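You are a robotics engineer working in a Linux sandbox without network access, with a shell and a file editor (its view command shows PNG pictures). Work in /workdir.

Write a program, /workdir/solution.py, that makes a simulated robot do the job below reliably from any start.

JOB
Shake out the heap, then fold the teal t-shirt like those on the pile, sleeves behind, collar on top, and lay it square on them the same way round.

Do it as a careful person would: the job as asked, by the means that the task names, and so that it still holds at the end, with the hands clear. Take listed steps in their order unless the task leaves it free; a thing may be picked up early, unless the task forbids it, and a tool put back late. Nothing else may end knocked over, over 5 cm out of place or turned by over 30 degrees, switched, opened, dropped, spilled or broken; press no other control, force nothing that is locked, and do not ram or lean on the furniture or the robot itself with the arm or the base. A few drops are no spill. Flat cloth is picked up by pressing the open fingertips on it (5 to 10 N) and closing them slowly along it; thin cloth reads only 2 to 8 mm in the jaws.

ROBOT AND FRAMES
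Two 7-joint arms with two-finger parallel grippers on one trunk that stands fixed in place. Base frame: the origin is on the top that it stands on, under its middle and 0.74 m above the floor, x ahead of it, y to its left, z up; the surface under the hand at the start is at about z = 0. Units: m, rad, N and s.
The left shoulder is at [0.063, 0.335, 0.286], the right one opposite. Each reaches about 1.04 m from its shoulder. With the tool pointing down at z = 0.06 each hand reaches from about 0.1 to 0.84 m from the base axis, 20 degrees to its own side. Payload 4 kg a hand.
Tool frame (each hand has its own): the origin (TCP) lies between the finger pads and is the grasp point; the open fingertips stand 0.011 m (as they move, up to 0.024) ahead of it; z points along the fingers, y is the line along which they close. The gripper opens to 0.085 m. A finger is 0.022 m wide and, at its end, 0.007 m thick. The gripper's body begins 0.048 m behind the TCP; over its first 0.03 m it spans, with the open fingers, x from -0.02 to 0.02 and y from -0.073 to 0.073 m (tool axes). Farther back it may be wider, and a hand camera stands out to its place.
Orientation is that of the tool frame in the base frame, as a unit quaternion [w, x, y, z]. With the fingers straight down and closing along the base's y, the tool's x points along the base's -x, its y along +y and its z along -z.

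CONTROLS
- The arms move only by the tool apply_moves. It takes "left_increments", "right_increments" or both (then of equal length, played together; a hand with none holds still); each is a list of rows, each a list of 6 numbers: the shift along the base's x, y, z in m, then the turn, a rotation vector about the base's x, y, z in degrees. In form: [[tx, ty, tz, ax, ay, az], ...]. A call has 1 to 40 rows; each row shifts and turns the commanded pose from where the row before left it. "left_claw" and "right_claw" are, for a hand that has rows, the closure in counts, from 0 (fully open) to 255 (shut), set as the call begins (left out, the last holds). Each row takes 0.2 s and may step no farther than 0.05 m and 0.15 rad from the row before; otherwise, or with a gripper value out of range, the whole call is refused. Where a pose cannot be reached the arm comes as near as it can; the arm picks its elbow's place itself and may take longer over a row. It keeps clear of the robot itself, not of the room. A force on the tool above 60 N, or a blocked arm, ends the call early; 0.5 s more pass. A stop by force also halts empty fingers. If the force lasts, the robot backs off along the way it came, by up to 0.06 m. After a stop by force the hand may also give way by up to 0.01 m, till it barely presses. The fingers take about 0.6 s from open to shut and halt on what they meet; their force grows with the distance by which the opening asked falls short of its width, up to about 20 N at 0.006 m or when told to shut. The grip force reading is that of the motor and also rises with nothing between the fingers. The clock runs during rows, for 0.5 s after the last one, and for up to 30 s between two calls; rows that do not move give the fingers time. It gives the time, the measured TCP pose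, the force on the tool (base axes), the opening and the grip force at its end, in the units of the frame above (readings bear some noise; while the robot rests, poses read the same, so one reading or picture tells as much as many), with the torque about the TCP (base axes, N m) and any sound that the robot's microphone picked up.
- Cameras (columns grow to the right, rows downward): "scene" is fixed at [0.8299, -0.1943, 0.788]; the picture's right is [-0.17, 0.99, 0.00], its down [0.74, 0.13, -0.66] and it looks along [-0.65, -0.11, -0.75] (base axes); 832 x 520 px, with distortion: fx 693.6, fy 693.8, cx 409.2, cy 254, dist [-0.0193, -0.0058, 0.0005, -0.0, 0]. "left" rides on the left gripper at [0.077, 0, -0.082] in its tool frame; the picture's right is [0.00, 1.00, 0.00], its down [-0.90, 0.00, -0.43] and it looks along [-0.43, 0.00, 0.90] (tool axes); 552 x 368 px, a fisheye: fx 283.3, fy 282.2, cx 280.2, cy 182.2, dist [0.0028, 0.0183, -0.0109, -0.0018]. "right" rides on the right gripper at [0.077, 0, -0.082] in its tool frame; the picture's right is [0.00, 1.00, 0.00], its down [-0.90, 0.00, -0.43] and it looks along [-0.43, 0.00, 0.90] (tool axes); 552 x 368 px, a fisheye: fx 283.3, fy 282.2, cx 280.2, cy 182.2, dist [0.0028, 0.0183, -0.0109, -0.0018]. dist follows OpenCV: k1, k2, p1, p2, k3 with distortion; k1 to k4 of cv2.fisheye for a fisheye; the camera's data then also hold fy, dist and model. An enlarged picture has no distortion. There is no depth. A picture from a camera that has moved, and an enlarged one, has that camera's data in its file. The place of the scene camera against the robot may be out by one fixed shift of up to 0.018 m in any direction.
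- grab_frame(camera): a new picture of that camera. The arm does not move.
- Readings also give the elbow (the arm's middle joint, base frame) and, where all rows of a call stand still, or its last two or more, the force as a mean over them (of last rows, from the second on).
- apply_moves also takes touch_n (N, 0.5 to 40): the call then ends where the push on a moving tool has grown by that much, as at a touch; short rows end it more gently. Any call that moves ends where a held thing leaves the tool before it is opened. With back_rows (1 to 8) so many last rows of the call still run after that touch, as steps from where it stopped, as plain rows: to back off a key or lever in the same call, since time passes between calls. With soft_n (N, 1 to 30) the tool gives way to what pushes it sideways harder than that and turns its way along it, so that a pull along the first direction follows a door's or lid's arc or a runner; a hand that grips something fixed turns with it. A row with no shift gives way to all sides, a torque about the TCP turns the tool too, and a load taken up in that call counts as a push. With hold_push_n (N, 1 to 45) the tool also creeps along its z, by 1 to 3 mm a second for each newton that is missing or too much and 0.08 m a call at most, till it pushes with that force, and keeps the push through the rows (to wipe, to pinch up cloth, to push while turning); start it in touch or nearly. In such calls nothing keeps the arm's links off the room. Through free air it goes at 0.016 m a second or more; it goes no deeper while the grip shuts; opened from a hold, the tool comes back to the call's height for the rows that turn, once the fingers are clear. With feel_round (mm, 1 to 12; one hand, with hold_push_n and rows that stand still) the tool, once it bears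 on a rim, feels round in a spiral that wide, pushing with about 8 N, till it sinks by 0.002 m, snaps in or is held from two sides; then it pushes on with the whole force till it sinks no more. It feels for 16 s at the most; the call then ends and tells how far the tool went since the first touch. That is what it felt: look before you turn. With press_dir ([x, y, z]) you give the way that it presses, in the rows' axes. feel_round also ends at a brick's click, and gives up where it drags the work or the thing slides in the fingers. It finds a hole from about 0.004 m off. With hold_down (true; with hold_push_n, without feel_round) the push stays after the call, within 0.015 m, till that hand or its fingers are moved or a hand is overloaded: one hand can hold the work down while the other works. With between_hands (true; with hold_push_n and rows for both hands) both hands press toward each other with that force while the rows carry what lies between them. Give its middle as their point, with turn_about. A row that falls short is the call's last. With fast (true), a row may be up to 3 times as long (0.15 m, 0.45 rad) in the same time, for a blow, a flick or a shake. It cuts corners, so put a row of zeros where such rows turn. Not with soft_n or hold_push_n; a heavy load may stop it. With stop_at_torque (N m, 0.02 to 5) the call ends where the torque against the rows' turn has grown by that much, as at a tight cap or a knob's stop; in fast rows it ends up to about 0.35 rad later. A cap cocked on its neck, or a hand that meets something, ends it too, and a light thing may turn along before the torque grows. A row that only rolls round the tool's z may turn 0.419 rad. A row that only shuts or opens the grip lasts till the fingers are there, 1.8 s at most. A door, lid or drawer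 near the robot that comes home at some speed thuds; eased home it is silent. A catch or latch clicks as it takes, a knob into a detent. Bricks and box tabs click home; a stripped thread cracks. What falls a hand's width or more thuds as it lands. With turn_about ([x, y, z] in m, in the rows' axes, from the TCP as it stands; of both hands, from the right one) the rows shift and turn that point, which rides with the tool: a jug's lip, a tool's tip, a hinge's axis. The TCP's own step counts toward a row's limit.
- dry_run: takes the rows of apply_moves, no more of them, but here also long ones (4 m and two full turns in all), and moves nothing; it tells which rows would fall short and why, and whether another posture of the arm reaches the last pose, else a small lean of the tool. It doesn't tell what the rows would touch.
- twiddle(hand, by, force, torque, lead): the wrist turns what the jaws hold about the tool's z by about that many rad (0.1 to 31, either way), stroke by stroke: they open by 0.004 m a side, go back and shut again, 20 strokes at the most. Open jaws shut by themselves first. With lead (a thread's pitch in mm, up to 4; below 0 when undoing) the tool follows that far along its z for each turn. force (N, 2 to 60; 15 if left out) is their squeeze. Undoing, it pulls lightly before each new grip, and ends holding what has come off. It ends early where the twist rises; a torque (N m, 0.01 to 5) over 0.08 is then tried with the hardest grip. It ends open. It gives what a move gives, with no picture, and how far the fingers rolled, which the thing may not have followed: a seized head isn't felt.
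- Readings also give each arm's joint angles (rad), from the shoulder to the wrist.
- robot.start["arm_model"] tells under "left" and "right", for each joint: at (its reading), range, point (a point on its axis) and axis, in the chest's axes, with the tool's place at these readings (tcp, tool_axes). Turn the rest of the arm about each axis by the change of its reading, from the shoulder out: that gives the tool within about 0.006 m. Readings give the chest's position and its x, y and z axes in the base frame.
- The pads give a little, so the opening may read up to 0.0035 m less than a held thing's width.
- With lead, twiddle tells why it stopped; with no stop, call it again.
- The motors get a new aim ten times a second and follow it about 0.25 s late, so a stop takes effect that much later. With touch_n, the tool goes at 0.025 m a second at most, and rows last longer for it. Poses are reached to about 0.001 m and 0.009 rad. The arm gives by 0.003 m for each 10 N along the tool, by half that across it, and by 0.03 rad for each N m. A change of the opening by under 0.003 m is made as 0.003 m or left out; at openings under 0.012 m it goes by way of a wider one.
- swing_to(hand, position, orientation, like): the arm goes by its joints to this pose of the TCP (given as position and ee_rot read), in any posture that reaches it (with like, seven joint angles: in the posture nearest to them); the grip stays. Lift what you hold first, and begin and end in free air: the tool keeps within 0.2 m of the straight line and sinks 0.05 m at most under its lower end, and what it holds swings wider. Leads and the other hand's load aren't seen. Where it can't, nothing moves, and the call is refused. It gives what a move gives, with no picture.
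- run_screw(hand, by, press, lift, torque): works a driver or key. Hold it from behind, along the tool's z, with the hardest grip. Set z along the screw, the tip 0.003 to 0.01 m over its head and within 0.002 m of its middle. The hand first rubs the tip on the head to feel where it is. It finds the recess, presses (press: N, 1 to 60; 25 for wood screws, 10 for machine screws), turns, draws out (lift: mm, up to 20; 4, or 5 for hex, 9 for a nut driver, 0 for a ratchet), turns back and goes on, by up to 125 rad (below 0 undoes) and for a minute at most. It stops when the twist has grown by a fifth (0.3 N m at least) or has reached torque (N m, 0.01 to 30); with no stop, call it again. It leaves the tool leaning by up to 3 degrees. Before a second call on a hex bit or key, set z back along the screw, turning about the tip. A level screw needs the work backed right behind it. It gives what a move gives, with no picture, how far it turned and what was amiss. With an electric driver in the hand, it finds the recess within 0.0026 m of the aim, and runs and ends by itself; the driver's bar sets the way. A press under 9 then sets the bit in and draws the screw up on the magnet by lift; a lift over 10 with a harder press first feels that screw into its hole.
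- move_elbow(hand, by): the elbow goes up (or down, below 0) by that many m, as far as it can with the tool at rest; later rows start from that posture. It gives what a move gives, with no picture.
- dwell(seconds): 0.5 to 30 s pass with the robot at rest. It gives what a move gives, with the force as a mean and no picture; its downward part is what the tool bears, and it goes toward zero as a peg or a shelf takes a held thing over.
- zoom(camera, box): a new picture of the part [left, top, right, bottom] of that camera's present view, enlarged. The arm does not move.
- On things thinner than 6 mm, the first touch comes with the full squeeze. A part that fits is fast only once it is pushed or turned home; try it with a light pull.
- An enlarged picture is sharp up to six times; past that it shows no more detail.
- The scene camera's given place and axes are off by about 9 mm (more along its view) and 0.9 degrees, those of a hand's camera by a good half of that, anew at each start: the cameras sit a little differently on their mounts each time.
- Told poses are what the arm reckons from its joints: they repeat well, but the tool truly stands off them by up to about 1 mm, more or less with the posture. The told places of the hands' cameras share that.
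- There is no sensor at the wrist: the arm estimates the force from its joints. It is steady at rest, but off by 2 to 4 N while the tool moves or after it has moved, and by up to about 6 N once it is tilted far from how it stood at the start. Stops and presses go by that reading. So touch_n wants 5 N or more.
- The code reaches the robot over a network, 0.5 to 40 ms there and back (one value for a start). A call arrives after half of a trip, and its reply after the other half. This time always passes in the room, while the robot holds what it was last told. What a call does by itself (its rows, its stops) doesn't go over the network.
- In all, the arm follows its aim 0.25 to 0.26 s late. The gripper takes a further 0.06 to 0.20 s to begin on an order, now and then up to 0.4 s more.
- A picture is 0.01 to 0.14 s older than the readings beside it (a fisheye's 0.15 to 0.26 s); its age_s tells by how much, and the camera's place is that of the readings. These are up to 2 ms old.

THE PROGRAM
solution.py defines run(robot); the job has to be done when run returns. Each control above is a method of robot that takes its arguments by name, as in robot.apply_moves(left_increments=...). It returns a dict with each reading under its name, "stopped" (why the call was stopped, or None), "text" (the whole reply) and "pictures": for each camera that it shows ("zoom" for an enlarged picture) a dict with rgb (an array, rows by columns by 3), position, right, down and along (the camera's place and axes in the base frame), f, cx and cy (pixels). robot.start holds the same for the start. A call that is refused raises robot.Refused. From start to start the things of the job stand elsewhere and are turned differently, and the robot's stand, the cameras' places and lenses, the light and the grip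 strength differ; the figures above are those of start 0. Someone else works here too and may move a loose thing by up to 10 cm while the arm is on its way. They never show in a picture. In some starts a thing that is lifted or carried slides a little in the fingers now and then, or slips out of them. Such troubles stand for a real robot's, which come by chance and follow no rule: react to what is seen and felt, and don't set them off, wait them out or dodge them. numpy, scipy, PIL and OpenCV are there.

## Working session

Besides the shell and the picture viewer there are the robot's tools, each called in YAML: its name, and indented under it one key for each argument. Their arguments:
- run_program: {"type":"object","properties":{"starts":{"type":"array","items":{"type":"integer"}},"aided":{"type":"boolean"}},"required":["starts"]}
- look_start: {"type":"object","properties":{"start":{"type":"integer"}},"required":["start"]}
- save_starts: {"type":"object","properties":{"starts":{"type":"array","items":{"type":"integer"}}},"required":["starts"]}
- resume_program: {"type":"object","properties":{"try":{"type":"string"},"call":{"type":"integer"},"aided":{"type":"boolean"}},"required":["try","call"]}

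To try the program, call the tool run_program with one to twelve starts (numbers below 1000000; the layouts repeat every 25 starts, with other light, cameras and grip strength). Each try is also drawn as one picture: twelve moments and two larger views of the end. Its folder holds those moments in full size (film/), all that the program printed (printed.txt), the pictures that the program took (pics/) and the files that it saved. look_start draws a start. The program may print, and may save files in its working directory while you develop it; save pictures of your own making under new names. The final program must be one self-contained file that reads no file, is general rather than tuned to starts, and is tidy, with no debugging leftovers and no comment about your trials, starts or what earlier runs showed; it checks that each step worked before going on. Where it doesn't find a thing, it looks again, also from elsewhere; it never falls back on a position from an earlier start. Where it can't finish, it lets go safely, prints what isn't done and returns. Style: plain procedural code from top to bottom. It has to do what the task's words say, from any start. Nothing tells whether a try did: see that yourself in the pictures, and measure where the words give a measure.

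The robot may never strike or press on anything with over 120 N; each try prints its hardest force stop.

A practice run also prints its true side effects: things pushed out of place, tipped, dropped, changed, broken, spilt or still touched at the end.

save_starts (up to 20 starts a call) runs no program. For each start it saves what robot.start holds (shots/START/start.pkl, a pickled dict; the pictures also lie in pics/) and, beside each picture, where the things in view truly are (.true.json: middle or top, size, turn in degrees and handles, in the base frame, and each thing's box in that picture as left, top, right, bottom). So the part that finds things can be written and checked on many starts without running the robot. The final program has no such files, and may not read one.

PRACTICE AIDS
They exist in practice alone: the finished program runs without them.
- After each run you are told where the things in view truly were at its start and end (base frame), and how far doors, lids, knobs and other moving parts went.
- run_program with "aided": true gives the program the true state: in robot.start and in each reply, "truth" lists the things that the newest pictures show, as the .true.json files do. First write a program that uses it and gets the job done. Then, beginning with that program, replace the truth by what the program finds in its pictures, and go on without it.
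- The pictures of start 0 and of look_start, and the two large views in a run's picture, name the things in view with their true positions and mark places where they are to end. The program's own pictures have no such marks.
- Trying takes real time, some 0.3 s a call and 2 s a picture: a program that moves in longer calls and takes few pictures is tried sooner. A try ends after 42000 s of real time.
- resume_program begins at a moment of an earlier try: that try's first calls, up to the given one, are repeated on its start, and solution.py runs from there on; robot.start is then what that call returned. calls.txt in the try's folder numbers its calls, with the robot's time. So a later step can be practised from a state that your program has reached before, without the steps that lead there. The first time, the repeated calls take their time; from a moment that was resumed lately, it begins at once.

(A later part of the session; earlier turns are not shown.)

```bash
cd /workdir; cat src/a_motion.py
```

```text
"""Shake out a heaped t-shirt, fold it like those on the pile and lay it square on them.

1. Find the pile, and use its print to true up the right hand's camera.
2. Lift the shirt by a tip, shake it, take its lowest corner too and draw it flat over the table's edge.
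3. Lift it by the shoulders and lay it front up with its lower half tucked under.
4. Lift it along one side fold and lay it on the pile so that both sides and sleeves come under it.
Every step is checked in a picture or in the fingers, and is done again where it failed.
"""
from contextlib import suppress

import cv2
import numpy as np
from scipy.ndimage import gaussian_filter1d
from scipy.optimize import least_squares, minimize
from scipy.spatial.transform import Rotation

HANDS = ("left", "right")
OTHER = {"left": "right", "right": "left"}
SIDE = {"left": 1, "right": -1}
OPEN = 0.085            # full opening of the jaws
TIP = 0.024             # shut fingertips ahead of the TCP
STEPS = 30              # steps of the job, repeats included, before it is given up
HELD = 0.0012           # smallest opening that means cloth in the jaws

# Balls (x, y, z in the tool frame, radius) that cover a hand, and the radii of those along the arm.
HAND_BALLS = np.array([[0, 0, 0, .02], [0, .04, -.06, .025], [0, -.04, -.06, .025], [0, 0, -.11, .045],
                       [0, 0, -.16, .047], [0, 0, -.21, .047], [0, 0, -.26, .05], [.077, 0, -.09, .025],
                       [.06, .025, -.15, .025], [.06, -.025, -.15, .025]])
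RADII = np.r_[[0.05] * 3, [0.058] * 7, [0.052] * 5, HAND_BALLS[:, 3]]

# Balls (base frame) that cover the robot's mast, which leans backward, with its bracket and head.
MAST = np.vstack([np.linspace([-.022, 0, .13, .025], [-.155, 0, .68, .03], 10),
                  [[-.07, 0, .13, .025], [-.115, 0, .13, .025], [-.15, 0, .76, .04],
                   [-.115, .04, .83, .075], [-.115, -.04, .83, .075]]])

# Joint angles through which either arm goes over the top, close to upright, to work behind the trunk.
OVER_THE_TOP = np.array([[0.8, 0, 0, 1.05, 0, 1.0, 1.2], [0.6, -0.25, -0.3, 0.45, 0, -0.2, 0],
                         [0.3, -0.2, -2.3, 0.45, 0, 0.2, 0], [0.3, -0.3, -2.4, 1.0, 0, 1.0, 0],
                         [0.3, -0.45, -2.4, 1.35, -0.3, 1.45, 0]])

# The job is described in a work frame whose x runs along the pile's shirts, from the collar down. With the
# work ahead of the trunk that is the base frame; behind it, the frame is set on the pile (see survey).
#   lead: the hand on the pile's side, which shakes the shirt     swivel: degrees by which the elbows stand out
#   rear: room behind the shoulders     parked: places out of the way (base frame)     scan: where to look for the pile
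#   over: bounds of the views from above     shake, landing: where the shirt is shaken and where its end comes down
AHEAD = {"lead": "left", "swivel": 0, "rear": 0.26, "parked": {"left": (0.44, 0.44), "right": (0.3, -0.72)},
         "scan": [0.1, -0.15, -0.4, 0.25], "over": ([0.28, -0.6], [0.46, 0]), "shake": (0.38, -0.25),
         "landing": (0.33, -0.47)}
BEHIND = {"lead": "right", "swivel": 30, "rear": 0.1, "parked": {"left": (-0.32, 0.36), "right": (-0.42, -0.42)},
          "scan": [0.25, 0.45, 0.12], "over": ([0.28, -0.1], [0.34, 0]), "shake": (0.44, -0.08),
          "landing": (0.62, -0.17)}
PILE_PLACE = (0.365, 0.12)

# The plan view into which all pictures are redrawn: rows run along x, columns along y.
CELL = 0.002
PLAN = np.stack(np.meshgrid(np.arange(-0.1, 0.75, CELL), np.arange(-0.9, 0.7, CELL), indexing="ij"), -1)

# The cut of a t-shirt.
SHIRT_LENGTH = 0.652    # collar tips to hem
SHIRT_WIDTH = 0.48
PRINT_DEPTH = 0.200     # collar tips to the middle of the chest print
SHOULDER = 0.148        # collar tip to the place where a shoulder is held
SLOPE = 23              # degrees by which a shoulder falls away from the collar
HALF_YOKE = np.array([[0.04, 0.014], [0.076, 0], [0.1, 0.017], [0.136, 0.032], [0.174, 0.047], [0.208, 0.062]])
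EASE = 0.01             # a fresh, round fold comes out this much larger than a pressed one
SIDE_GAP = 0.06         # opening with which the side fold is pinched

rig = {}                # the robot, its last reply, its commanded poses and what has been measured


# ---------------------------------------------------------------- geometry

def unit(v):
    return v / (np.linalg.norm(v, axis=-1, keepdims=True) + 1e-12)


def turn(vector):
    return Rotation.from_rotvec(vector).as_matrix()


def turn_between(before, after):
    return Rotation.from_matrix(after @ before.T).as_rotvec()


def bearing(v):
    return np.degrees(np.arctan2(v[1], v[0]))


def axes(yaw):
    """Rows: the level direction with this bearing, and the one to its left."""
    c, s = np.cos(np.radians(yaw)), np.sin(np.radians(yaw))
    return np.array([[c, s], [-s, c]])


def near_angle(angle, wanted, period=360):
    return angle - period * np.round((angle - wanted) / period)


def excess(v):
    return np.maximum(v, 0) ** 2


# ---------------------------------------------------------------- moving

def at(x, y, z, yaw, lean=0, firm=1, tilt=0):
    """A waypoint of the fingertips. yaw is the bearing of the hand's camera side, lean the wanted lean of
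    the fingers toward it, tilt that to its right, and firm how strongly they are kept to the tilt."""
    return np.array([x, y, z, yaw, np.radians(lean), np.radians(tilt), 1 / min(firm, 3), 1 / firm])


def tool_axes(yaw, lean):
    """Tool orientations for yaws and leans (toward the camera side, and across it)."""
    c, s = np.cos(np.radians(yaw)), np.sin(np.radians(yaw))
    x, y = np.stack([c, s, 0 * c], -1), np.stack([s, -c, 0 * c], -1)
    tilt = lean[..., :1] * y - lean[..., 1:] * x
    return turn(tilt.reshape(-1, 3)).reshape(tilt.shape + (3,)) @ np.stack([x, y, np.cross(x, y)], -1)


def where(hand):
    """The commanded pose of a hand as a waypoint."""
    tcp, frame = rig["aim"][hand]
    normal = np.cross([0, 0, -1], frame[:, 2])
    tilt = unit(normal) * np.arctan2(np.linalg.norm(normal), -frame[2, 2])
    upright = turn(-tilt) @ frame
    return np.r_[tcp + TIP * frame[:, 2], bearing(upright[:, 0]), tilt @ upright[:, 1], -tilt @ upright[:, 0], 1, 1]


def outward(hand, point):
    """The yaw at which an arm's wrist is untwisted over a point: about its bearing from the shoulder."""
    return bearing(np.asarray(point)[:2] - rig["shoulder"][hand][:2]) + SIDE[hand] * rig["swivel"]


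def to_work(points):
    return np.array(points) @ rig["work"] + rig["origin"]


def set_work_frame(yaw, origin=(0, 0)):
    """Work in a frame turned by yaw from the base's, in which the base's origin is at this place."""
    rig.update(work=turn([0, 0, np.radians(yaw)]), origin=np.r_[origin, 0])
    start = rig["robot"].start
    for hand in HANDS:
        joints = np.array(start["arm_model"][hand]["point"]) + start["chest position"]
        rig["shoulder"][hand] = to_work(np.r_[joints[0, :2], joints[1, 2]])
    read_aims()


def read_aims():
    for hand in HANDS:
        w, x, y, z = rig["reply"][hand + "_ee_rot"]
        frame = Rotation.from_quat([x, y, z, w]).as_matrix()
        rig["aim"][hand] = to_work(rig["reply"][hand + "_position"]), rig["work"].T @ frame


def arm_balls(hand, tips, frames):
    """Centres of balls along an arm in its plain posture, and how far the poses strain its joints."""
    upper, fore, palm = rig["links"]
    shoulder = rig["shoulder"][hand]
    tcp = tips - TIP * frames[..., 2]
    wrist = tcp - palm * frames[..., 2]
    line = unit(wrist - shoulder)
    reach = np.linalg.norm(wrist - shoulder, axis=-1)
    cos = np.clip((upper ** 2 + reach ** 2 - fore ** 2) / (2 * upper * reach), -1, 0.999)[..., None]
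    up, swivel = unit([0, 0, 1] - line * line[..., 2:]), np.radians(SIDE[hand] * rig["swivel"])
    elbow = shoulder + upper * (cos * line + np.sqrt(1 - cos ** 2) * (np.cos(swivel) * up + np.sin(swivel) * np.cross(line, up)))
    bend = np.arccos(np.clip((unit(wrist - elbow) * frames[..., 2]).sum(-1), -1, 1))
    strain = (excess(reach - (upper + fore - 0.02)) + excess(0.265 - reach) + 0.05 * excess(bend - 1.9)
              + 0.2 * excess(0.13 - reach * np.hypot(line[..., 0], line[..., 1])))
    foot = shoulder * [1, 1, 0] + np.outer([0.04, 0.12, 0.2], [0, 0, 1])
    balls = [np.broadcast_to(foot, wrist.shape[:-1] + (3, 3)),
             shoulder + np.linspace(0, 1, 7)[:, None] * (elbow - shoulder)[..., None, :],
             elbow[..., None, :] + np.linspace(0.2, 1, 5)[:, None] * (wrist - elbow)[..., None, :],
             tcp[..., None, :] + HAND_BALLS[:, :3] @ np.swapaxes(frames, -1, -2)]
    return np.concatenate(balls, -2), strain


def crowding(path, leans):
    """For each step of a path: squared lack of reach, and of room between the arms, to the mast and behind."""
    balls, total, rear = [], 0, rig["shoulder"]["right"][0] - rig["rear"]
    for i, hand in enumerate(HANDS):
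        p, strain = arm_balls(hand, path[:, i, :3], tool_axes(path[:, i, 3], leans[..., i, :]))
        own = np.linalg.norm(p[..., 15:, None, :] - p[..., None, :7, :], axis=-1) - RADII[15:, None] - RADII[:7]
        total = total + strain + excess(0.02 - own).sum((-1, -2))
        mast = np.linalg.norm(p[..., None, :] - to_work(MAST[:, :3]), axis=-1) - RADII[:, None] - MAST[:, 3]
        trunk = np.linalg.norm((p - to_work([-0.01, 0, 0]))[..., :2], axis=-1) - RADII
        total = total + excess(0.03 - mast).sum((-1, -2)) + excess(0.075 - trunk).sum(-1)
        total = total + excess(RADII + rear - p[..., 0]).sum(-1)
        balls.append(p)
    room = np.linalg.norm(balls[0][..., :, None, :] - balls[1][..., None, :, :], axis=-1) - RADII[:, None] - RADII
    return total + excess(0.035 - room).sum((-1, -2))


def plan(ways):
    """Tool poses along the waypoints, with the hands leant just enough to reach and to clear each other."""
    count = max(len(way) for way in ways.values())
    corners = []
    for hand in HANDS:
        way = [where(hand)] + list(ways.get(hand, []))
        way = np.array(way + way[-1:] * (count + 1 - len(way)))
        way[0, 6:] = np.maximum(way[1, 6:], 0.2)
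        way[:, 3] = [near_angle(point[3], outward(hand, point)) for point in way]
        corners.append(way)
    corners = np.stack(corners, 1)
    path = []
    for a, b in zip(corners, corners[1:]):
        steps = int(max(np.linalg.norm((b - a)[:, :3], axis=1).max() / 0.12, np.abs(b - a)[:, 3].max() / 60)) + 1
        path += [a + (b - a) * (k + 1) / steps for k in range(steps)]
    path = np.array(path)
    first = corners[0, :, 4:6]
    moving = np.array([[hand in ways] for hand in HANDS])
    probes = np.vstack([np.zeros(4), 1e-4 * np.eye(4)]).reshape(5, 1, 2, 2)

    def cost(flat):
        leans = flat.reshape(-1, 2, 2)
        crowd = 2000 * crowding(path, leans + probes)
        change = np.diff(np.concatenate([first[None], leans]), axis=0)
        off = leans - path[..., 4:6]
        slope = ((crowd[1:] - crowd[0]).T / 1e-4).reshape(-1, 2, 2) + 2 * off / path[..., 6:] + 4 * change
        slope[:-1] -= 4 * change[1:]
        return crowd[0].sum() + (off ** 2 / path[..., 6:]).sum() + 2 * (change ** 2).sum(), (slope * moving).ravel()

    guess = np.where(moving, (path[..., 4:6] + first) / 2, first)
    leans = minimize(cost, guess.ravel(), jac=True, method="L-BFGS-B", options={"maxiter": 80, "ftol": 1e-5}).x
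    leans = leans.reshape(-1, 2, 2)
    if crowding(path, leans).max() > 0.025 ** 2:
        raise RuntimeError("the arms have no room for a move")
    return {hand: [(tip - TIP * frame[:, 2], frame)
                   for tip, frame in zip(path[:, i, :3], tool_axes(path[:, i, 3], leans[:, i]))]
            for i, hand in enumerate(HANDS) if hand in ways}


def joint_signs(hand):
    return np.array([-SIDE[hand], 1, SIDE[hand], 1, SIDE[hand], 1, SIDE[hand]])


def plain_posture(hand, point):
    """Joint angles at a waypoint with the elbow up and nothing twisted; bent over backward behind the trunk."""
    frame = tool_axes(point[3], point[4:6])
    upper, fore = unit(np.diff(arm_balls(hand, point[:3], frame)[0][[3, 9, 14]], axis=0)) @ rig["work"].T
    hinge, elbow = unit(np.cross(upper, fore)), np.arccos(upper @ fore)
    upper_frame = np.array([np.cross(hinge, upper), hinge, upper]).T
    wrist_turn = (upper_frame @ turn([0, elbow, 0])).T @ rig["work"] @ frame * [-1, -1, 1]
    shoulder, wrist = Rotation.from_matrix([upper_frame, wrist_turn]).as_euler("ZYZ")
    if rig["behind"] or abs(shoulder[2]) > np.pi / 2:
        shoulder = shoulder * [1, -1, 1] + [np.pi, 0, np.pi]
    if abs(wrist[0]) > 2:
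        wrist = wrist * [1, -1, 1] + [np.pi, 0, np.pi]
    return near_angle(np.r_[shoulder, elbow, wrist], 0, 2 * np.pi) * joint_signs(hand)


def swing(hand, tcp, frame, joints):
    """Go to a pose by the joints, into the posture nearest to these joint angles."""
    quaternion = Rotation.from_matrix(rig["work"] @ frame).as_quat()
    rig["reply"] = rig["robot"].swing_to(hand=hand, position=(rig["work"] @ (tcp - rig["origin"])).tolist(),
                                         orientation=np.roll(quaternion, 1).tolist(), like=joints.tolist())
    rig["aim"][hand] = tcp, frame
    if rig["reply"]["stopped"]:
        read_aims()
        raise RuntimeError(rig["reply"]["stopped"])


def swing_to_point(hand, point):
    frame = tool_axes(point[3], point[4:6])
    swing(hand, point[:3] - TIP * frame[:, 2], frame, plain_posture(hand, point))


def swing_to_joints(hand, joints):
    angles = joints * joint_signs(hand)
    upper = rig["work"].T @ Rotation.from_euler("ZYZ", angles[:3]).as_matrix()
    fore = upper @ turn([0, angles[3], 0])
    frame = fore @ Rotation.from_euler("ZYZ", angles[4:]).as_matrix() * [-1, -1, 1]
    swing(hand, rig["shoulder"][hand] + rig["links"] @ [upper[:, 2], fore[:, 2], frame[:, 2]], frame, joints)


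def untwist(hands, most):
    """Elbows wander as the hands move: bring back those whose upper arm is twisted by more than most."""
    for hand in hands:
        twist = rig["reply"][hand + "_joint angles"][2] - plain_posture(hand, where(hand))[2]
        if abs(twist) > most and where(hand)[2] > 0.12:
            with suppress(rig["robot"].Refused):
                swing_to_point(hand, where(hand))


def play(rows, gaps=None, fast=False):
    """Send rows to the robot; gives how many of them were reached."""
    claws = {hand + "_claw": int(round(255 * (1 - gap / OPEN))) for hand, gap in (gaps or {}).items()}
    count = len(next(iter(rows.values())))
    for i in range(0, count, 40):
        part = {hand + "_increments": (np.reshape(own[i:i + 40], (-1, 3)) @ rig["work"].T).reshape(-1, 6).tolist()
                for hand, own in rows.items()}
        reply = rig["reply"] = rig["robot"].apply_moves(**part, **claws, fast=fast)
        short = [int(reply[key].split()[1].strip(",")) for key in reply if "out of reach" in key]
        if reply["stopped"] or short:
            read_aims()
            if reply["stopped"]:
                raise RuntimeError(reply["stopped"])
            return i + min(short) - 1
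    return count


def follow(poses, speed, gaps=None, tries=3):
    """Move the tools through poses together, at an even speed with a soft start and end."""
    poses = {hand: [rig["aim"][hand]] + way for hand, way in poses.items()}
    spin = min(max(3.5 * speed, 0.7), 1.8)
    spans = np.max([[max(np.linalg.norm(b[0] - a[0]) / speed, np.linalg.norm(turn_between(a[1], b[1])) / spin)
                     for a, b in zip(way, way[1:])] for way in poses.values()], axis=0) / 0.2 + 1e-6
    shares = np.ones(int(np.ceil(spans.sum())))
    if len(shares) > 3:
        shares = np.r_[0.5, shares[1:], 0.5]
    marks = np.interp(np.cumsum(shares) / shares.sum() * spans.sum(), np.r_[0, np.cumsum(spans)], range(len(spans) + 1))
    stations, rows = {}, {}
    for hand, way in poses.items():
        own = stations[hand] = way[:1]
        for mark in marks:
            i = min(int(mark), len(spans) - 1)
            a, b = way[i:i + 2]
            own.append((a[0] + (mark - i) * (b[0] - a[0]), turn((mark - i) * turn_between(a[1], b[1])) @ a[1]))
        rows[hand] = [np.r_[b[0] - a[0], np.degrees(turn_between(a[1], b[1]))] for a, b in zip(own, own[1:])]
    size = np.array(list(rows.values()))
    fast = np.linalg.norm(size[..., :3], axis=-1).max() > 0.0499 or np.linalg.norm(size[..., 3:], axis=-1).max() > 8.5
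    reached = play(rows, gaps, bool(fast))
    if reached == len(marks):
        rig["aim"].update({hand: way[-1] for hand, way in poses.items()})
    elif tries > 1:
        untwist(HANDS, 0)
        follow({hand: own[reached + 1:] for hand, own in stations.items()}, speed, gaps, tries - 1)
    else:
        raise RuntimeError("a hand fell short of its aim")


def move(ways, speed=0.45, gaps=None):
    if not all(holds(hand) for hand in HANDS):
        untwist(HANDS, 0.9)
    follow(plan(ways), speed, gaps)


def set_jaws(gaps):
    play({hand: [np.zeros(6)] for hand in gaps}, gaps)


def holds(hand):
    return HELD < rig["reply"][hand + "_finger_gap"] < 0.025


def pinch(spots, gap, height=0.0):
    """Press the open fingertips on the cloth at each hand's (x, y, yaw) and shut them slowly along it."""
    def pressing(hand, opening):
        frame = rig["aim"][hand][1]
        ahead = TIP - 0.013 * (max(opening - 0.008, 0) / 0.077) ** 2
        tip = np.r_[spots[hand][:2], height - 0.001 + 0.011 * abs(frame[2, 0]) + opening / 2 * abs(frame[2, 1])]
        return [(tip - ahead * frame[:, 2], frame)]

    move({hand: [at(x, y, height + 0.13, yaw, firm=3)] for hand, (x, y, yaw) in spots.items()},
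         gaps=dict.fromkeys(spots, gap))
    untwist(spots, 0.35)
    move({hand: [at(x, y, height + 0.06, yaw, firm=30), at(x, y, height + 0.012, yaw, firm=300)]
          for hand, (x, y, yaw) in spots.items()}, 0.2)
    follow({hand: pressing(hand, gap) for hand in spots}, 0.045)
    for opening in np.linspace(gap, 0, round(gap / 0.015) + 1)[1:]:
        with suppress(RuntimeError):    # cloth that gives way between the closing jaws can end a row
            follow({hand: pressing(hand, opening) for hand in spots}, 0.2, dict.fromkeys(spots, opening))
    set_jaws(dict.fromkeys(spots, 0))
    if not all(holds(hand) for hand in spots):
        let_go(spots)
        raise RuntimeError("the fingers shut on nothing")


def let_go(hands, gap=0.04):
    """Open the jaws and rise clear of the cloth."""
    set_jaws(dict.fromkeys(hands, gap))
    move({hand: [at(*where(hand)[:2], max(where(hand)[2], 0.15), where(hand)[3], firm=3)] for hand in hands}, 0.3)


def parked(hand):
    place = to_work([*rig["parked"][hand], 0.3])
    return at(*place, outward(hand, place))
```

```bash
cd /workdir; cat src/c_job.py
```

```text
# ---------------------------------------------------------------- looking about

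def look_down(y, height=0.46, x=0.355):
    """A picture from the right hand, high over the table, with the left arm out of the way."""
    move({"left": [parked("left") if y > -0.25 else at(0.38, 0.1, 0.3, -45)],
          "right": [at(x, y, height, 0, lean=130 * (0.45 - x), firm=3)]}, 0.5, dict.fromkeys(HANDS, OPEN))
    return take_picture("right")


def look_beside(x, y):
    """The same from over a place beside the pile, or from as near to it as the hand can get."""
    x, y = np.clip((x, y), *rig["over"])
    return look_down(y, x=x)


def measure_pile(height):
    """Measure the pile from straight above, looking along the table until it shows."""
    last = [rig["pile"]["middle"][1]] if "pile" in rig else []
    for y in last + rig["scan"]:
        pile = find_pile(look_down(y, 0.42), height)
        if pile and abs(pile["middle"][1] - y) > 0.05:
            pile = find_pile(look_down(min(pile["middle"][1], max(rig["scan"])), 0.42), height)
        if pile:
            rig["pile"] = pile
            return
    raise RuntimeError("no pile of folded shirts is in sight")


def face_the_work():
    """Bring both arms to the side of the trunk where the work lies, and set the work frame."""
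    if not rig["behind"]:
        swing_to_point("left", parked("left"))
        swing_to_point("right", at(0.4, -0.2, 0.4, 0))
        return
    set_work_frame(180)
    for hand in HANDS[::-1]:
        now = np.array(rig["reply"][hand + "_joint angles"])
        for joints in OVER_THE_TOP[np.abs(OVER_THE_TOP - now)[:, :4].sum(1).argmin():]:
            swing_to_joints(hand, np.r_[joints[:6], joints[6] * np.sign(now[6])])
    measure_pile(0.04)
    pile = rig["pile"]
    set_work_frame(180 + pile["yaw"], PILE_PLACE - axes(pile["yaw"]) @ pile["middle"])
    pile["middle"] = PILE_PLACE


def survey():
    """Find the pile and its height, true up the right camera, and find the table's edge."""
    face_the_work()
    for _ in range(3):
        measure_pile(0.04)
        pictures = [take_picture("right")]
        for yaw, lean, back, z in ((-30, 0, -0.03, 0.16), (60, 45, 0.16, 0.2), (150, 15, 0.0, 0.38)):
            move({"right": [at(*(rig["pile"]["print"].mean(0) - back * axes(yaw)[0]), z, yaw, lean, 3)]})
            pictures.append(take_picture("right"))
        pictures.append(look_beside(0.355, -0.32))
        height = true_up_camera(pictures, 0.04)
        pile = height and find_pile(pictures[0], height)
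        if pile:
            rig["pile"] = pile
            rig["edge"] = find_table_edge(pictures[-1])
            return
    raise RuntimeError("the views of the pile don't agree")


def see_shirt(picture):
    """Plan view and patch of the shirt beside the pile; the patch is None where there is none."""
    pile = find_pile(picture, rig["pile"]["top"])
    if pile and pile["width"] < rig["pile"]["width"] + 0.05:
        shift = (pile["print"] - rig["pile"]["print"]).mean(0)
        if 0.015 < np.linalg.norm(shift) < 0.15:
            rig["pile"].update(middle=rig["pile"]["middle"] + shift, near=rig["pile"]["near"] + shift[1],
                               print=pile["print"])
    view = plan_view(picture, 0.004)
    patches = teal_patches(view, beside_pile())
    return view, patches[0] if patches else None


def look_at_heap():
    """A picture from right over the heap, where its height doesn't shift its outline."""
    picture = look_beside(0.355, -0.32)
    patch = see_shirt(picture)[1]
    if patch is not None:
        over = np.clip(0.85 * PLAN[patch > 0].mean(0) + 0.15 * where("right")[:2], *rig["over"])
        if np.linalg.norm(over - where("right")[:2]) > 0.043:
            return look_beside(*over)
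    return picture


# ---------------------------------------------------------------- shaking out

def pick_up(x, y, yaw, height=0.0):
    """Take the shirt with the lead hand, or with the other where that doesn't reach."""
    beyond = y < -0.27 if rig["behind"] else y < -0.36
    hand = OTHER[rig["lead"]] if beyond else rig["lead"]
    yaw = near_angle(yaw, outward(hand, (x, y)), 180)
    from_mast = np.subtract((x, y), to_work([-0.1, 0, 0])[:2])
    if np.linalg.norm(from_mast) < 0.17:
        yaw = bearing(from_mast)
    move({hand: [at(x, y, 0.25, yaw)], OTHER[hand]: [parked(OTHER[hand])]}, 0.5)
    pinch({hand: (x, y, yaw)}, 0.075, height + 0.002)


def lay_down(hand):
    """Lay the shirt that a hand holds along the table with the held end last; gives where that lies."""
    start, end = ((0.5, -0.28), (0.44, -0.1)) if rig["behind"] else ((0.45, -0.6), (0.4, -0.17))
    if hand == rig["lead"]:
        start = rig["shake"]
    x, y, z, yaw = where(hand)[:4]
    move({hand: [at(x, y, max(z, 0.3), yaw), at(*start, 0.8, outward(hand, start), 50),
                 at(*start, 0.4, outward(hand, start)), at(*end, 0.02, outward(hand, end))],
          OTHER[hand]: [parked(OTHER[hand])]}, 0.3)
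    let_go([hand])
    return end


def shake():
    """Lift the shirt clear of the table with the lead hand, and shake it till it hangs out."""
    hand, top = rig["lead"], rig["shake"]
    x, y, z, yaw = where(hand)[:4]
    halfway = max((x + top[0]) / 2, top[0] - 0.1), max((y + top[1]) / 2, top[1] - 0.03)
    move({hand: [at(x, max(y, halfway[1] - 0.05), max(z, 0.2), yaw), at(*halfway, max(z, 0.55), outward(hand, halfway)),
                 at(*top, 0.88, outward(hand, top), 70)], OTHER[hand]: [parked(OTHER[hand])]}, 0.35)
    jerk = np.array([0, 0, 0.1, 0, 0, 0])
    play({hand: [-jerk, 0 * jerk, jerk, 0 * jerk] * 3}, fast=True)


def take_lowest_corner():
    """Trail the hanging shirt on the table and pinch its end with the other hand; gives the free span."""
    hand, other, landing = rig["lead"], OTHER[rig["lead"]], np.array(rig["landing"])
    near = rig["pile"]["near"]
    hold, lean = ((0.3, near - 0.07), 20) if rig["behind"] else ((0.38, min(near - 0.03, -0.06)), 40)
    way = unit(landing - hold)
    watching = at(0.62, -0.3, 0.28, -30, lean=-20) if rig["behind"] else at(0.38, hold[1] - 0.47, 0.28, -90, lean=-20)
    move({hand: [at(*landing, 0.8, outward(hand, landing), 75)]}, 0.3)
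    for z in (0.6, 0.45, 0.3):
        yaw = outward(hand, hold)
        move({hand: [at(*(landing + hold) / 2, z + 0.02, yaw, 40), at(*hold, z, yaw, lean)],
              other: [parked(other), watching]}, 0.24, {other: OPEN})
        patches = teal_patches(plan_view(take_picture(other), 0.008), beside_pile())
        if not patches:
            continue
        rim = outline(patches[0])
        tip = rim[np.argmax(rim @ way)]
        trail = (tip - hold) @ way
        if trail > 0.11:
            x, y, yaw = grip_on_tip(patches[0], tip)
            yaw = bearing(way) + np.clip(near_angle(yaw - bearing(way), 0, 180), 0 if rig["behind"] else -40, 40)
            pinch({other: (x, y, yaw)}, 0.065, 0.001)
            return min(z + trail - 0.08, 0.72)
    raise RuntimeError("no end of the shirt trails on the table")


def spread_ahead(span):
    """Ways that lower the stretched shirt beyond the table's edge and draw it in flat."""
    edge = rig["edge"]
    left = min(rig["pile"]["near"] - 0.04, -0.1, span / 2 - 0.42)
    right = max(left - span, -0.82)
    path = [(edge - 0.07, 0.55), (edge + 0.11, 0.5), (edge + 0.11, 0.23), (edge - 0.07, 0.08)]
    ways = {}
    for hand, y, end in (("left", left, (0.14, left)), ("right", right, (0.05 + max(right + 0.72, 0), max(right, -0.735)))):
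        now = where(hand)
        first = at(0.43, (now[1] + y) / 2, max(now[2], 0.3), -80)
        ways[hand] = [first] + [at(x, y, z, -85) for x, z in path] + [at(end[0] + 0.03, y, 0.06, -85), at(*end, 0.02, -85)]
    return ways


P = {"line": -72, "low": 0.32, "end": (0.0, 0.2), "clear": 0.05, "aside": 0.03, "step": 0.02, "tilt": -25, "over": 0.06}


def spread_behind(span):
    """Ways that lay the stretched shirt down from above, with its shoulders between the mast and the pile."""
    along, back = axes(P["line"])
    end = np.array([rig["shoulder"]["right"][0] + 0.115, rig["pile"]["near"] - P["clear"]])
    path = [(0.56, 0.55), (0.66, P["low"] + 0.04), (0.45, P["low"]), (0.25, 0.15), (0.15, 0.08), (0, 0.02)]
    right = [at(*(end + far * back), z, 112) for far, z in path]
    left = [at(*(end + far * back + span * along), z, 30) for far, z in path[:3]]
    foot = rig["shoulder"]["left"][:2]
    left += [at(*(foot + off), z, 50) for off, z in (((0.13, 0.16), 0.15), ((0.07, 0.19), 0.08), (P["end"], 0.02))]
    return {"right": [at(0.42, 0, 0.6, 60)] + right, "left": [at(0.6, -0.3, 0.3, 20)] + left}


def shake_out():
    """Shake the shirt that the lead hand holds, and spread it on the table by two opposite corners."""
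    shake()
    span = take_lowest_corner()
    ways = spread_behind(span) if rig["behind"] else spread_ahead(span)
    move({hand: way[:3] for hand, way in ways.items()}, 0.3)
    move({hand: way[3:] for hand, way in ways.items()}, 0.245)
    let_go(HANDS, 0.05)


# ---------------------------------------------------------------- folding

def fold_in_half(shoulders, length):
    """Hang the shirt by its shoulders, lay its lower half down going out and the rest on it coming back.
    Where the table has no room for it, it is laid partly across the pile."""
    pile = rig["pile"]
    span = np.clip(np.linalg.norm(np.subtract(shoulders["left"], shoulders["right"])[:2]), 0.38, 0.42)
    side = {hand: SIDE[hand] * SIDE[rig["lead"]] for hand in HANDS}
    if rig["behind"]:
        middle, fold = pile["near"] + P["over"], pile["middle"][0] + pile["length"] / 2
        floor, flip = {"left": P["step"], "right": pile["top"] - 0.005}, {"left": -1, "right": 1}
    else:
        middle, fold = np.clip(pile["near"] - 0.33, -0.47, -0.39), rig["edge"] - 0.028
        floor, flip = dict.fromkeys(HANDS, 0), dict.fromkeys(HANDS, 1)
    upper = length - 0.059
    lower = SHIRT_LENGTH - length
    y = {hand: middle + side[hand] * span / 2 for hand in HANDS}

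    def tilt(hand, x):
        round_mast = rig["behind"] and hand == "left"
        return np.interp(x, (0.2, 0.57), (55, -15)) if round_mast else P["tilt"]

    def hanging(*path):
        return {hand: [at(x, y[hand] + aside, floor[hand] + z, -90 * flip[hand], flip[hand] * side[hand] * SLOPE, 3,
                          tilt(hand, x) * flip[hand]) for x, aside, z in path] for hand in HANDS}

    def lying(*path):
        return {hand: [at(x, y[hand], floor[hand] + z, -90 * flip[hand] - side[hand] * SLOPE, firm=firm)
                       for x, z, firm in path] for hand in HANDS}

    spots = {hand: (*spot[:2], spot[2] + 90 - 90 * flip[hand]) for hand, spot in shoulders.items()}
    pinch(spots, 0.04)
    ways = hanging((0.4 if rig["behind"] else 0.3, 0.03, 0.6), (fold - lower - 0.04, P["aside"], 0.62))
    move({hand: [at(spot[0], spot[1] + 0.08 * rig["behind"], 0.2, spot[2])] + ways[hand] for hand, spot in spots.items()}, 0.3)
    set_jaws(dict.fromkeys(HANDS, 0))
    move(hanging((fold - lower + 0.12, 0.02, 0.53), (fold + 0.03, 0, upper + 0.03)), 0.2)
    move(lying((fold - upper + 0.06, 0.06, 3), (fold - upper - 0.006, 0.016 if rig["behind"] else 0.006, 30)), 0.2)
    let_go(HANDS, 0.035)


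def fold_onto_pile(half):
    """Lift the shirt along the side fold that is next to the left arm, so that this side hangs behind it, and
    lay it on the pile: the other sleeve and side first, then the front over them."""
    pile, sign = rig["pile"], SIDE[rig["lead"]]
    side = (pile["width"] + EASE) / 2
    ridge = SIDE_GAP / 2
    front = 2 * side - ridge
    hem = SHIRT_LENGTH - half["length"]
    from_fold = {"left": -0.025, "right": 0.022 - min(hem, half["length"] - 0.035)}
    spots = {hand: (*(half["fold"] + np.array([from_fold[hand], sign * side]) @ axes(half["yaw"])), half["yaw"])
             for hand in HANDS}
    pinch(spots, SIDE_GAP, 0.002)
    fold = (pile["length"] + half["length"]) / 4 - EASE / 2
    twist = {"left": 0, "right": 20 * sign}     # keeps the overhanging collar from curling back

    def both(*path):
        return {hand: [at(*(pile["middle"] + np.array([fold + from_fold[hand], sign * across]) @ axes(pile["yaw"])),
                          pile["top"] + z, pile["yaw"] + twist[hand] * (z > 0.1), firm=firm)
                       for across, z, firm in path] for hand in HANDS}

    ways = both((0.185 - side, front + 0.23, 1))
    move({hand: [at(x, y - sign * 0.05, 0.2, yaw + twist[hand]), at(x, y, 0.52, yaw + twist[hand])] + ways[hand]
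          for hand, (x, y, yaw) in spots.items()}, 0.24)
    set_jaws(dict.fromkeys(HANDS, 0))
    move(both((0.08 - side, front + 0.12, 1), (-0.052 - side, front + 0.046, 1)), 0.18)
    move(both((-0.042 - side, front + 0.02, 1), (side - ridge - 0.052, 0.06, 3), (side - ridge + 0.003, 0.014, 30)), 0.18)
    set_jaws(dict.fromkeys(HANDS, 0.03))
    move(both((side + 0.01, 0.03, 3)), 0.1)
    let_go(HANDS, 0.03)


def lies_square():
    """Whether the pile, with the shirt on it, has kept its outline and shows the print in its place."""
    pile = rig["pile"]
    now = find_pile(look_down(pile["middle"][1], 0.42), pile["top"] + 0.01)
    if now is None:
        return False
    shift = np.abs(axes(pile["yaw"]) @ (now["middle"] - pile["middle"]))
    overhang = shift + np.array([now["length"] - pile["length"], now["width"] - pile["width"]]) / 2
    return overhang.max() < 0.02 and np.abs(now["print"] - pile["print"]).max() < 0.025


def take_off_pile(tries):
    """Pinch the shirt where it lies on the pile, at another place each time."""
    pile = rig["pile"]
    place = np.array([(-0.145, 0.08), (0, 0), (0.09, 0.07), (0, -0.08)][tries % 4])
    pick_up(*(pile["middle"] + place @ axes(pile["yaw"])), pile["yaw"], pile["top"])


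# ---------------------------------------------------------------- the job

def next_step(job):
    """See how things stand and do the step that follows from it; gives True when the job is done."""
    lead, other = rig["lead"], OTHER[rig["lead"]]
    if holds(lead):
        if holds(other):
            let_go([other])
        job["state"] = "heap"
        shake_out()
        job["state"] = "spread"
        return False
    if holds(other):
        job["state"] = "heap"
        pick_up(*lay_down(other), -90)
        return False

    picture = look_at_heap() if job["state"] == "heap" else look_beside(0.43, -0.39)
    view, patch = see_shirt(picture)
    if patch is None:
        job["searches"] += 1
        take_off_pile(job["searches"] - 1)
        return False

    length = rig["pile"]["length"] + EASE
    if job["state"] == "halved" and job["failures"] < 2:
        half = find_overhang(picture) if rig["behind"] else find_half_fold(view, patch)
        if half and abs(half["length"] - length) < 0.02 and abs(half["skew"]) < 0.1:
            if not rig["behind"]:
                measure_pile(rig["pile"]["top"])
            fold_onto_pile(half)
            job["state"] = "heap"
            return lies_square()
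    if job["state"] == "spread" and job["failures"] < 2:
        shoulders = find_shoulders(view, patch)
        if shoulders:
            fold_in_half(shoulders, length)
            job["state"] = "halved"
            return False

    # The tip that hung lowest in a spread shirt is a corner, and sooner or later the sleeve that brings it back up.
    toward = {"heap": (-0.03, 0.015), "spread": (0.5, 0), "halved": (0, 0.3)}[job["state"]]
    tip = find_tip(patch, toward)
    if tip is None:
        raise RuntimeError("no part of the shirt lies within reach")
    pick_up(*grip_on_tip(patch, tip, 0.042 + 0.03 * job["failures"]))
    return False


def stand_clear():
    """Put down on the table whatever is still held, and take both hands up and away."""
    troubles = RuntimeError, rig["robot"].Refused
    for hand in HANDS:
        with suppress(*troubles):
            if holds(hand):
                let_go([OTHER[hand]])
                lay_down(hand)
    with suppress(*troubles):
        let_go(HANDS, OPEN)
    with suppress(*troubles):
        move({hand: [parked(hand)] for hand in HANDS})


def run(robot):
    arm = robot.start["arm_model"]["left"]
    chain = np.vstack([np.array(arm["point"])[1::2], arm["tcp"]])
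    behind = work_is_behind(robot.start["pictures"]["scene"])
    rig.clear()
    rig.update(BEHIND if behind else AHEAD, behind=behind, robot=robot, reply=robot.start, aim={}, shoulder={},
               mount=dict.fromkeys(HANDS, np.zeros(6)), links=np.linalg.norm(np.diff(chain, axis=0), axis=1))
    set_work_frame(0)
    job = {"state": "heap", "searches": 0, "failures": 0}
    done = False
    for _ in range(STEPS):
        try:
            if "edge" not in rig:
                survey()
            done, job["failures"] = next_step(job), 0
        except (RuntimeError, robot.Refused) as trouble:
            print("A step failed:", trouble)
            job["failures"] += 1
        if done or job["failures"] > 5:
            break
    if "edge" in rig:
        stand_clear()
    print("The shirt lies folded on the pile." if done else "Not done: the shirt does not lie neatly folded on the pile.")
```

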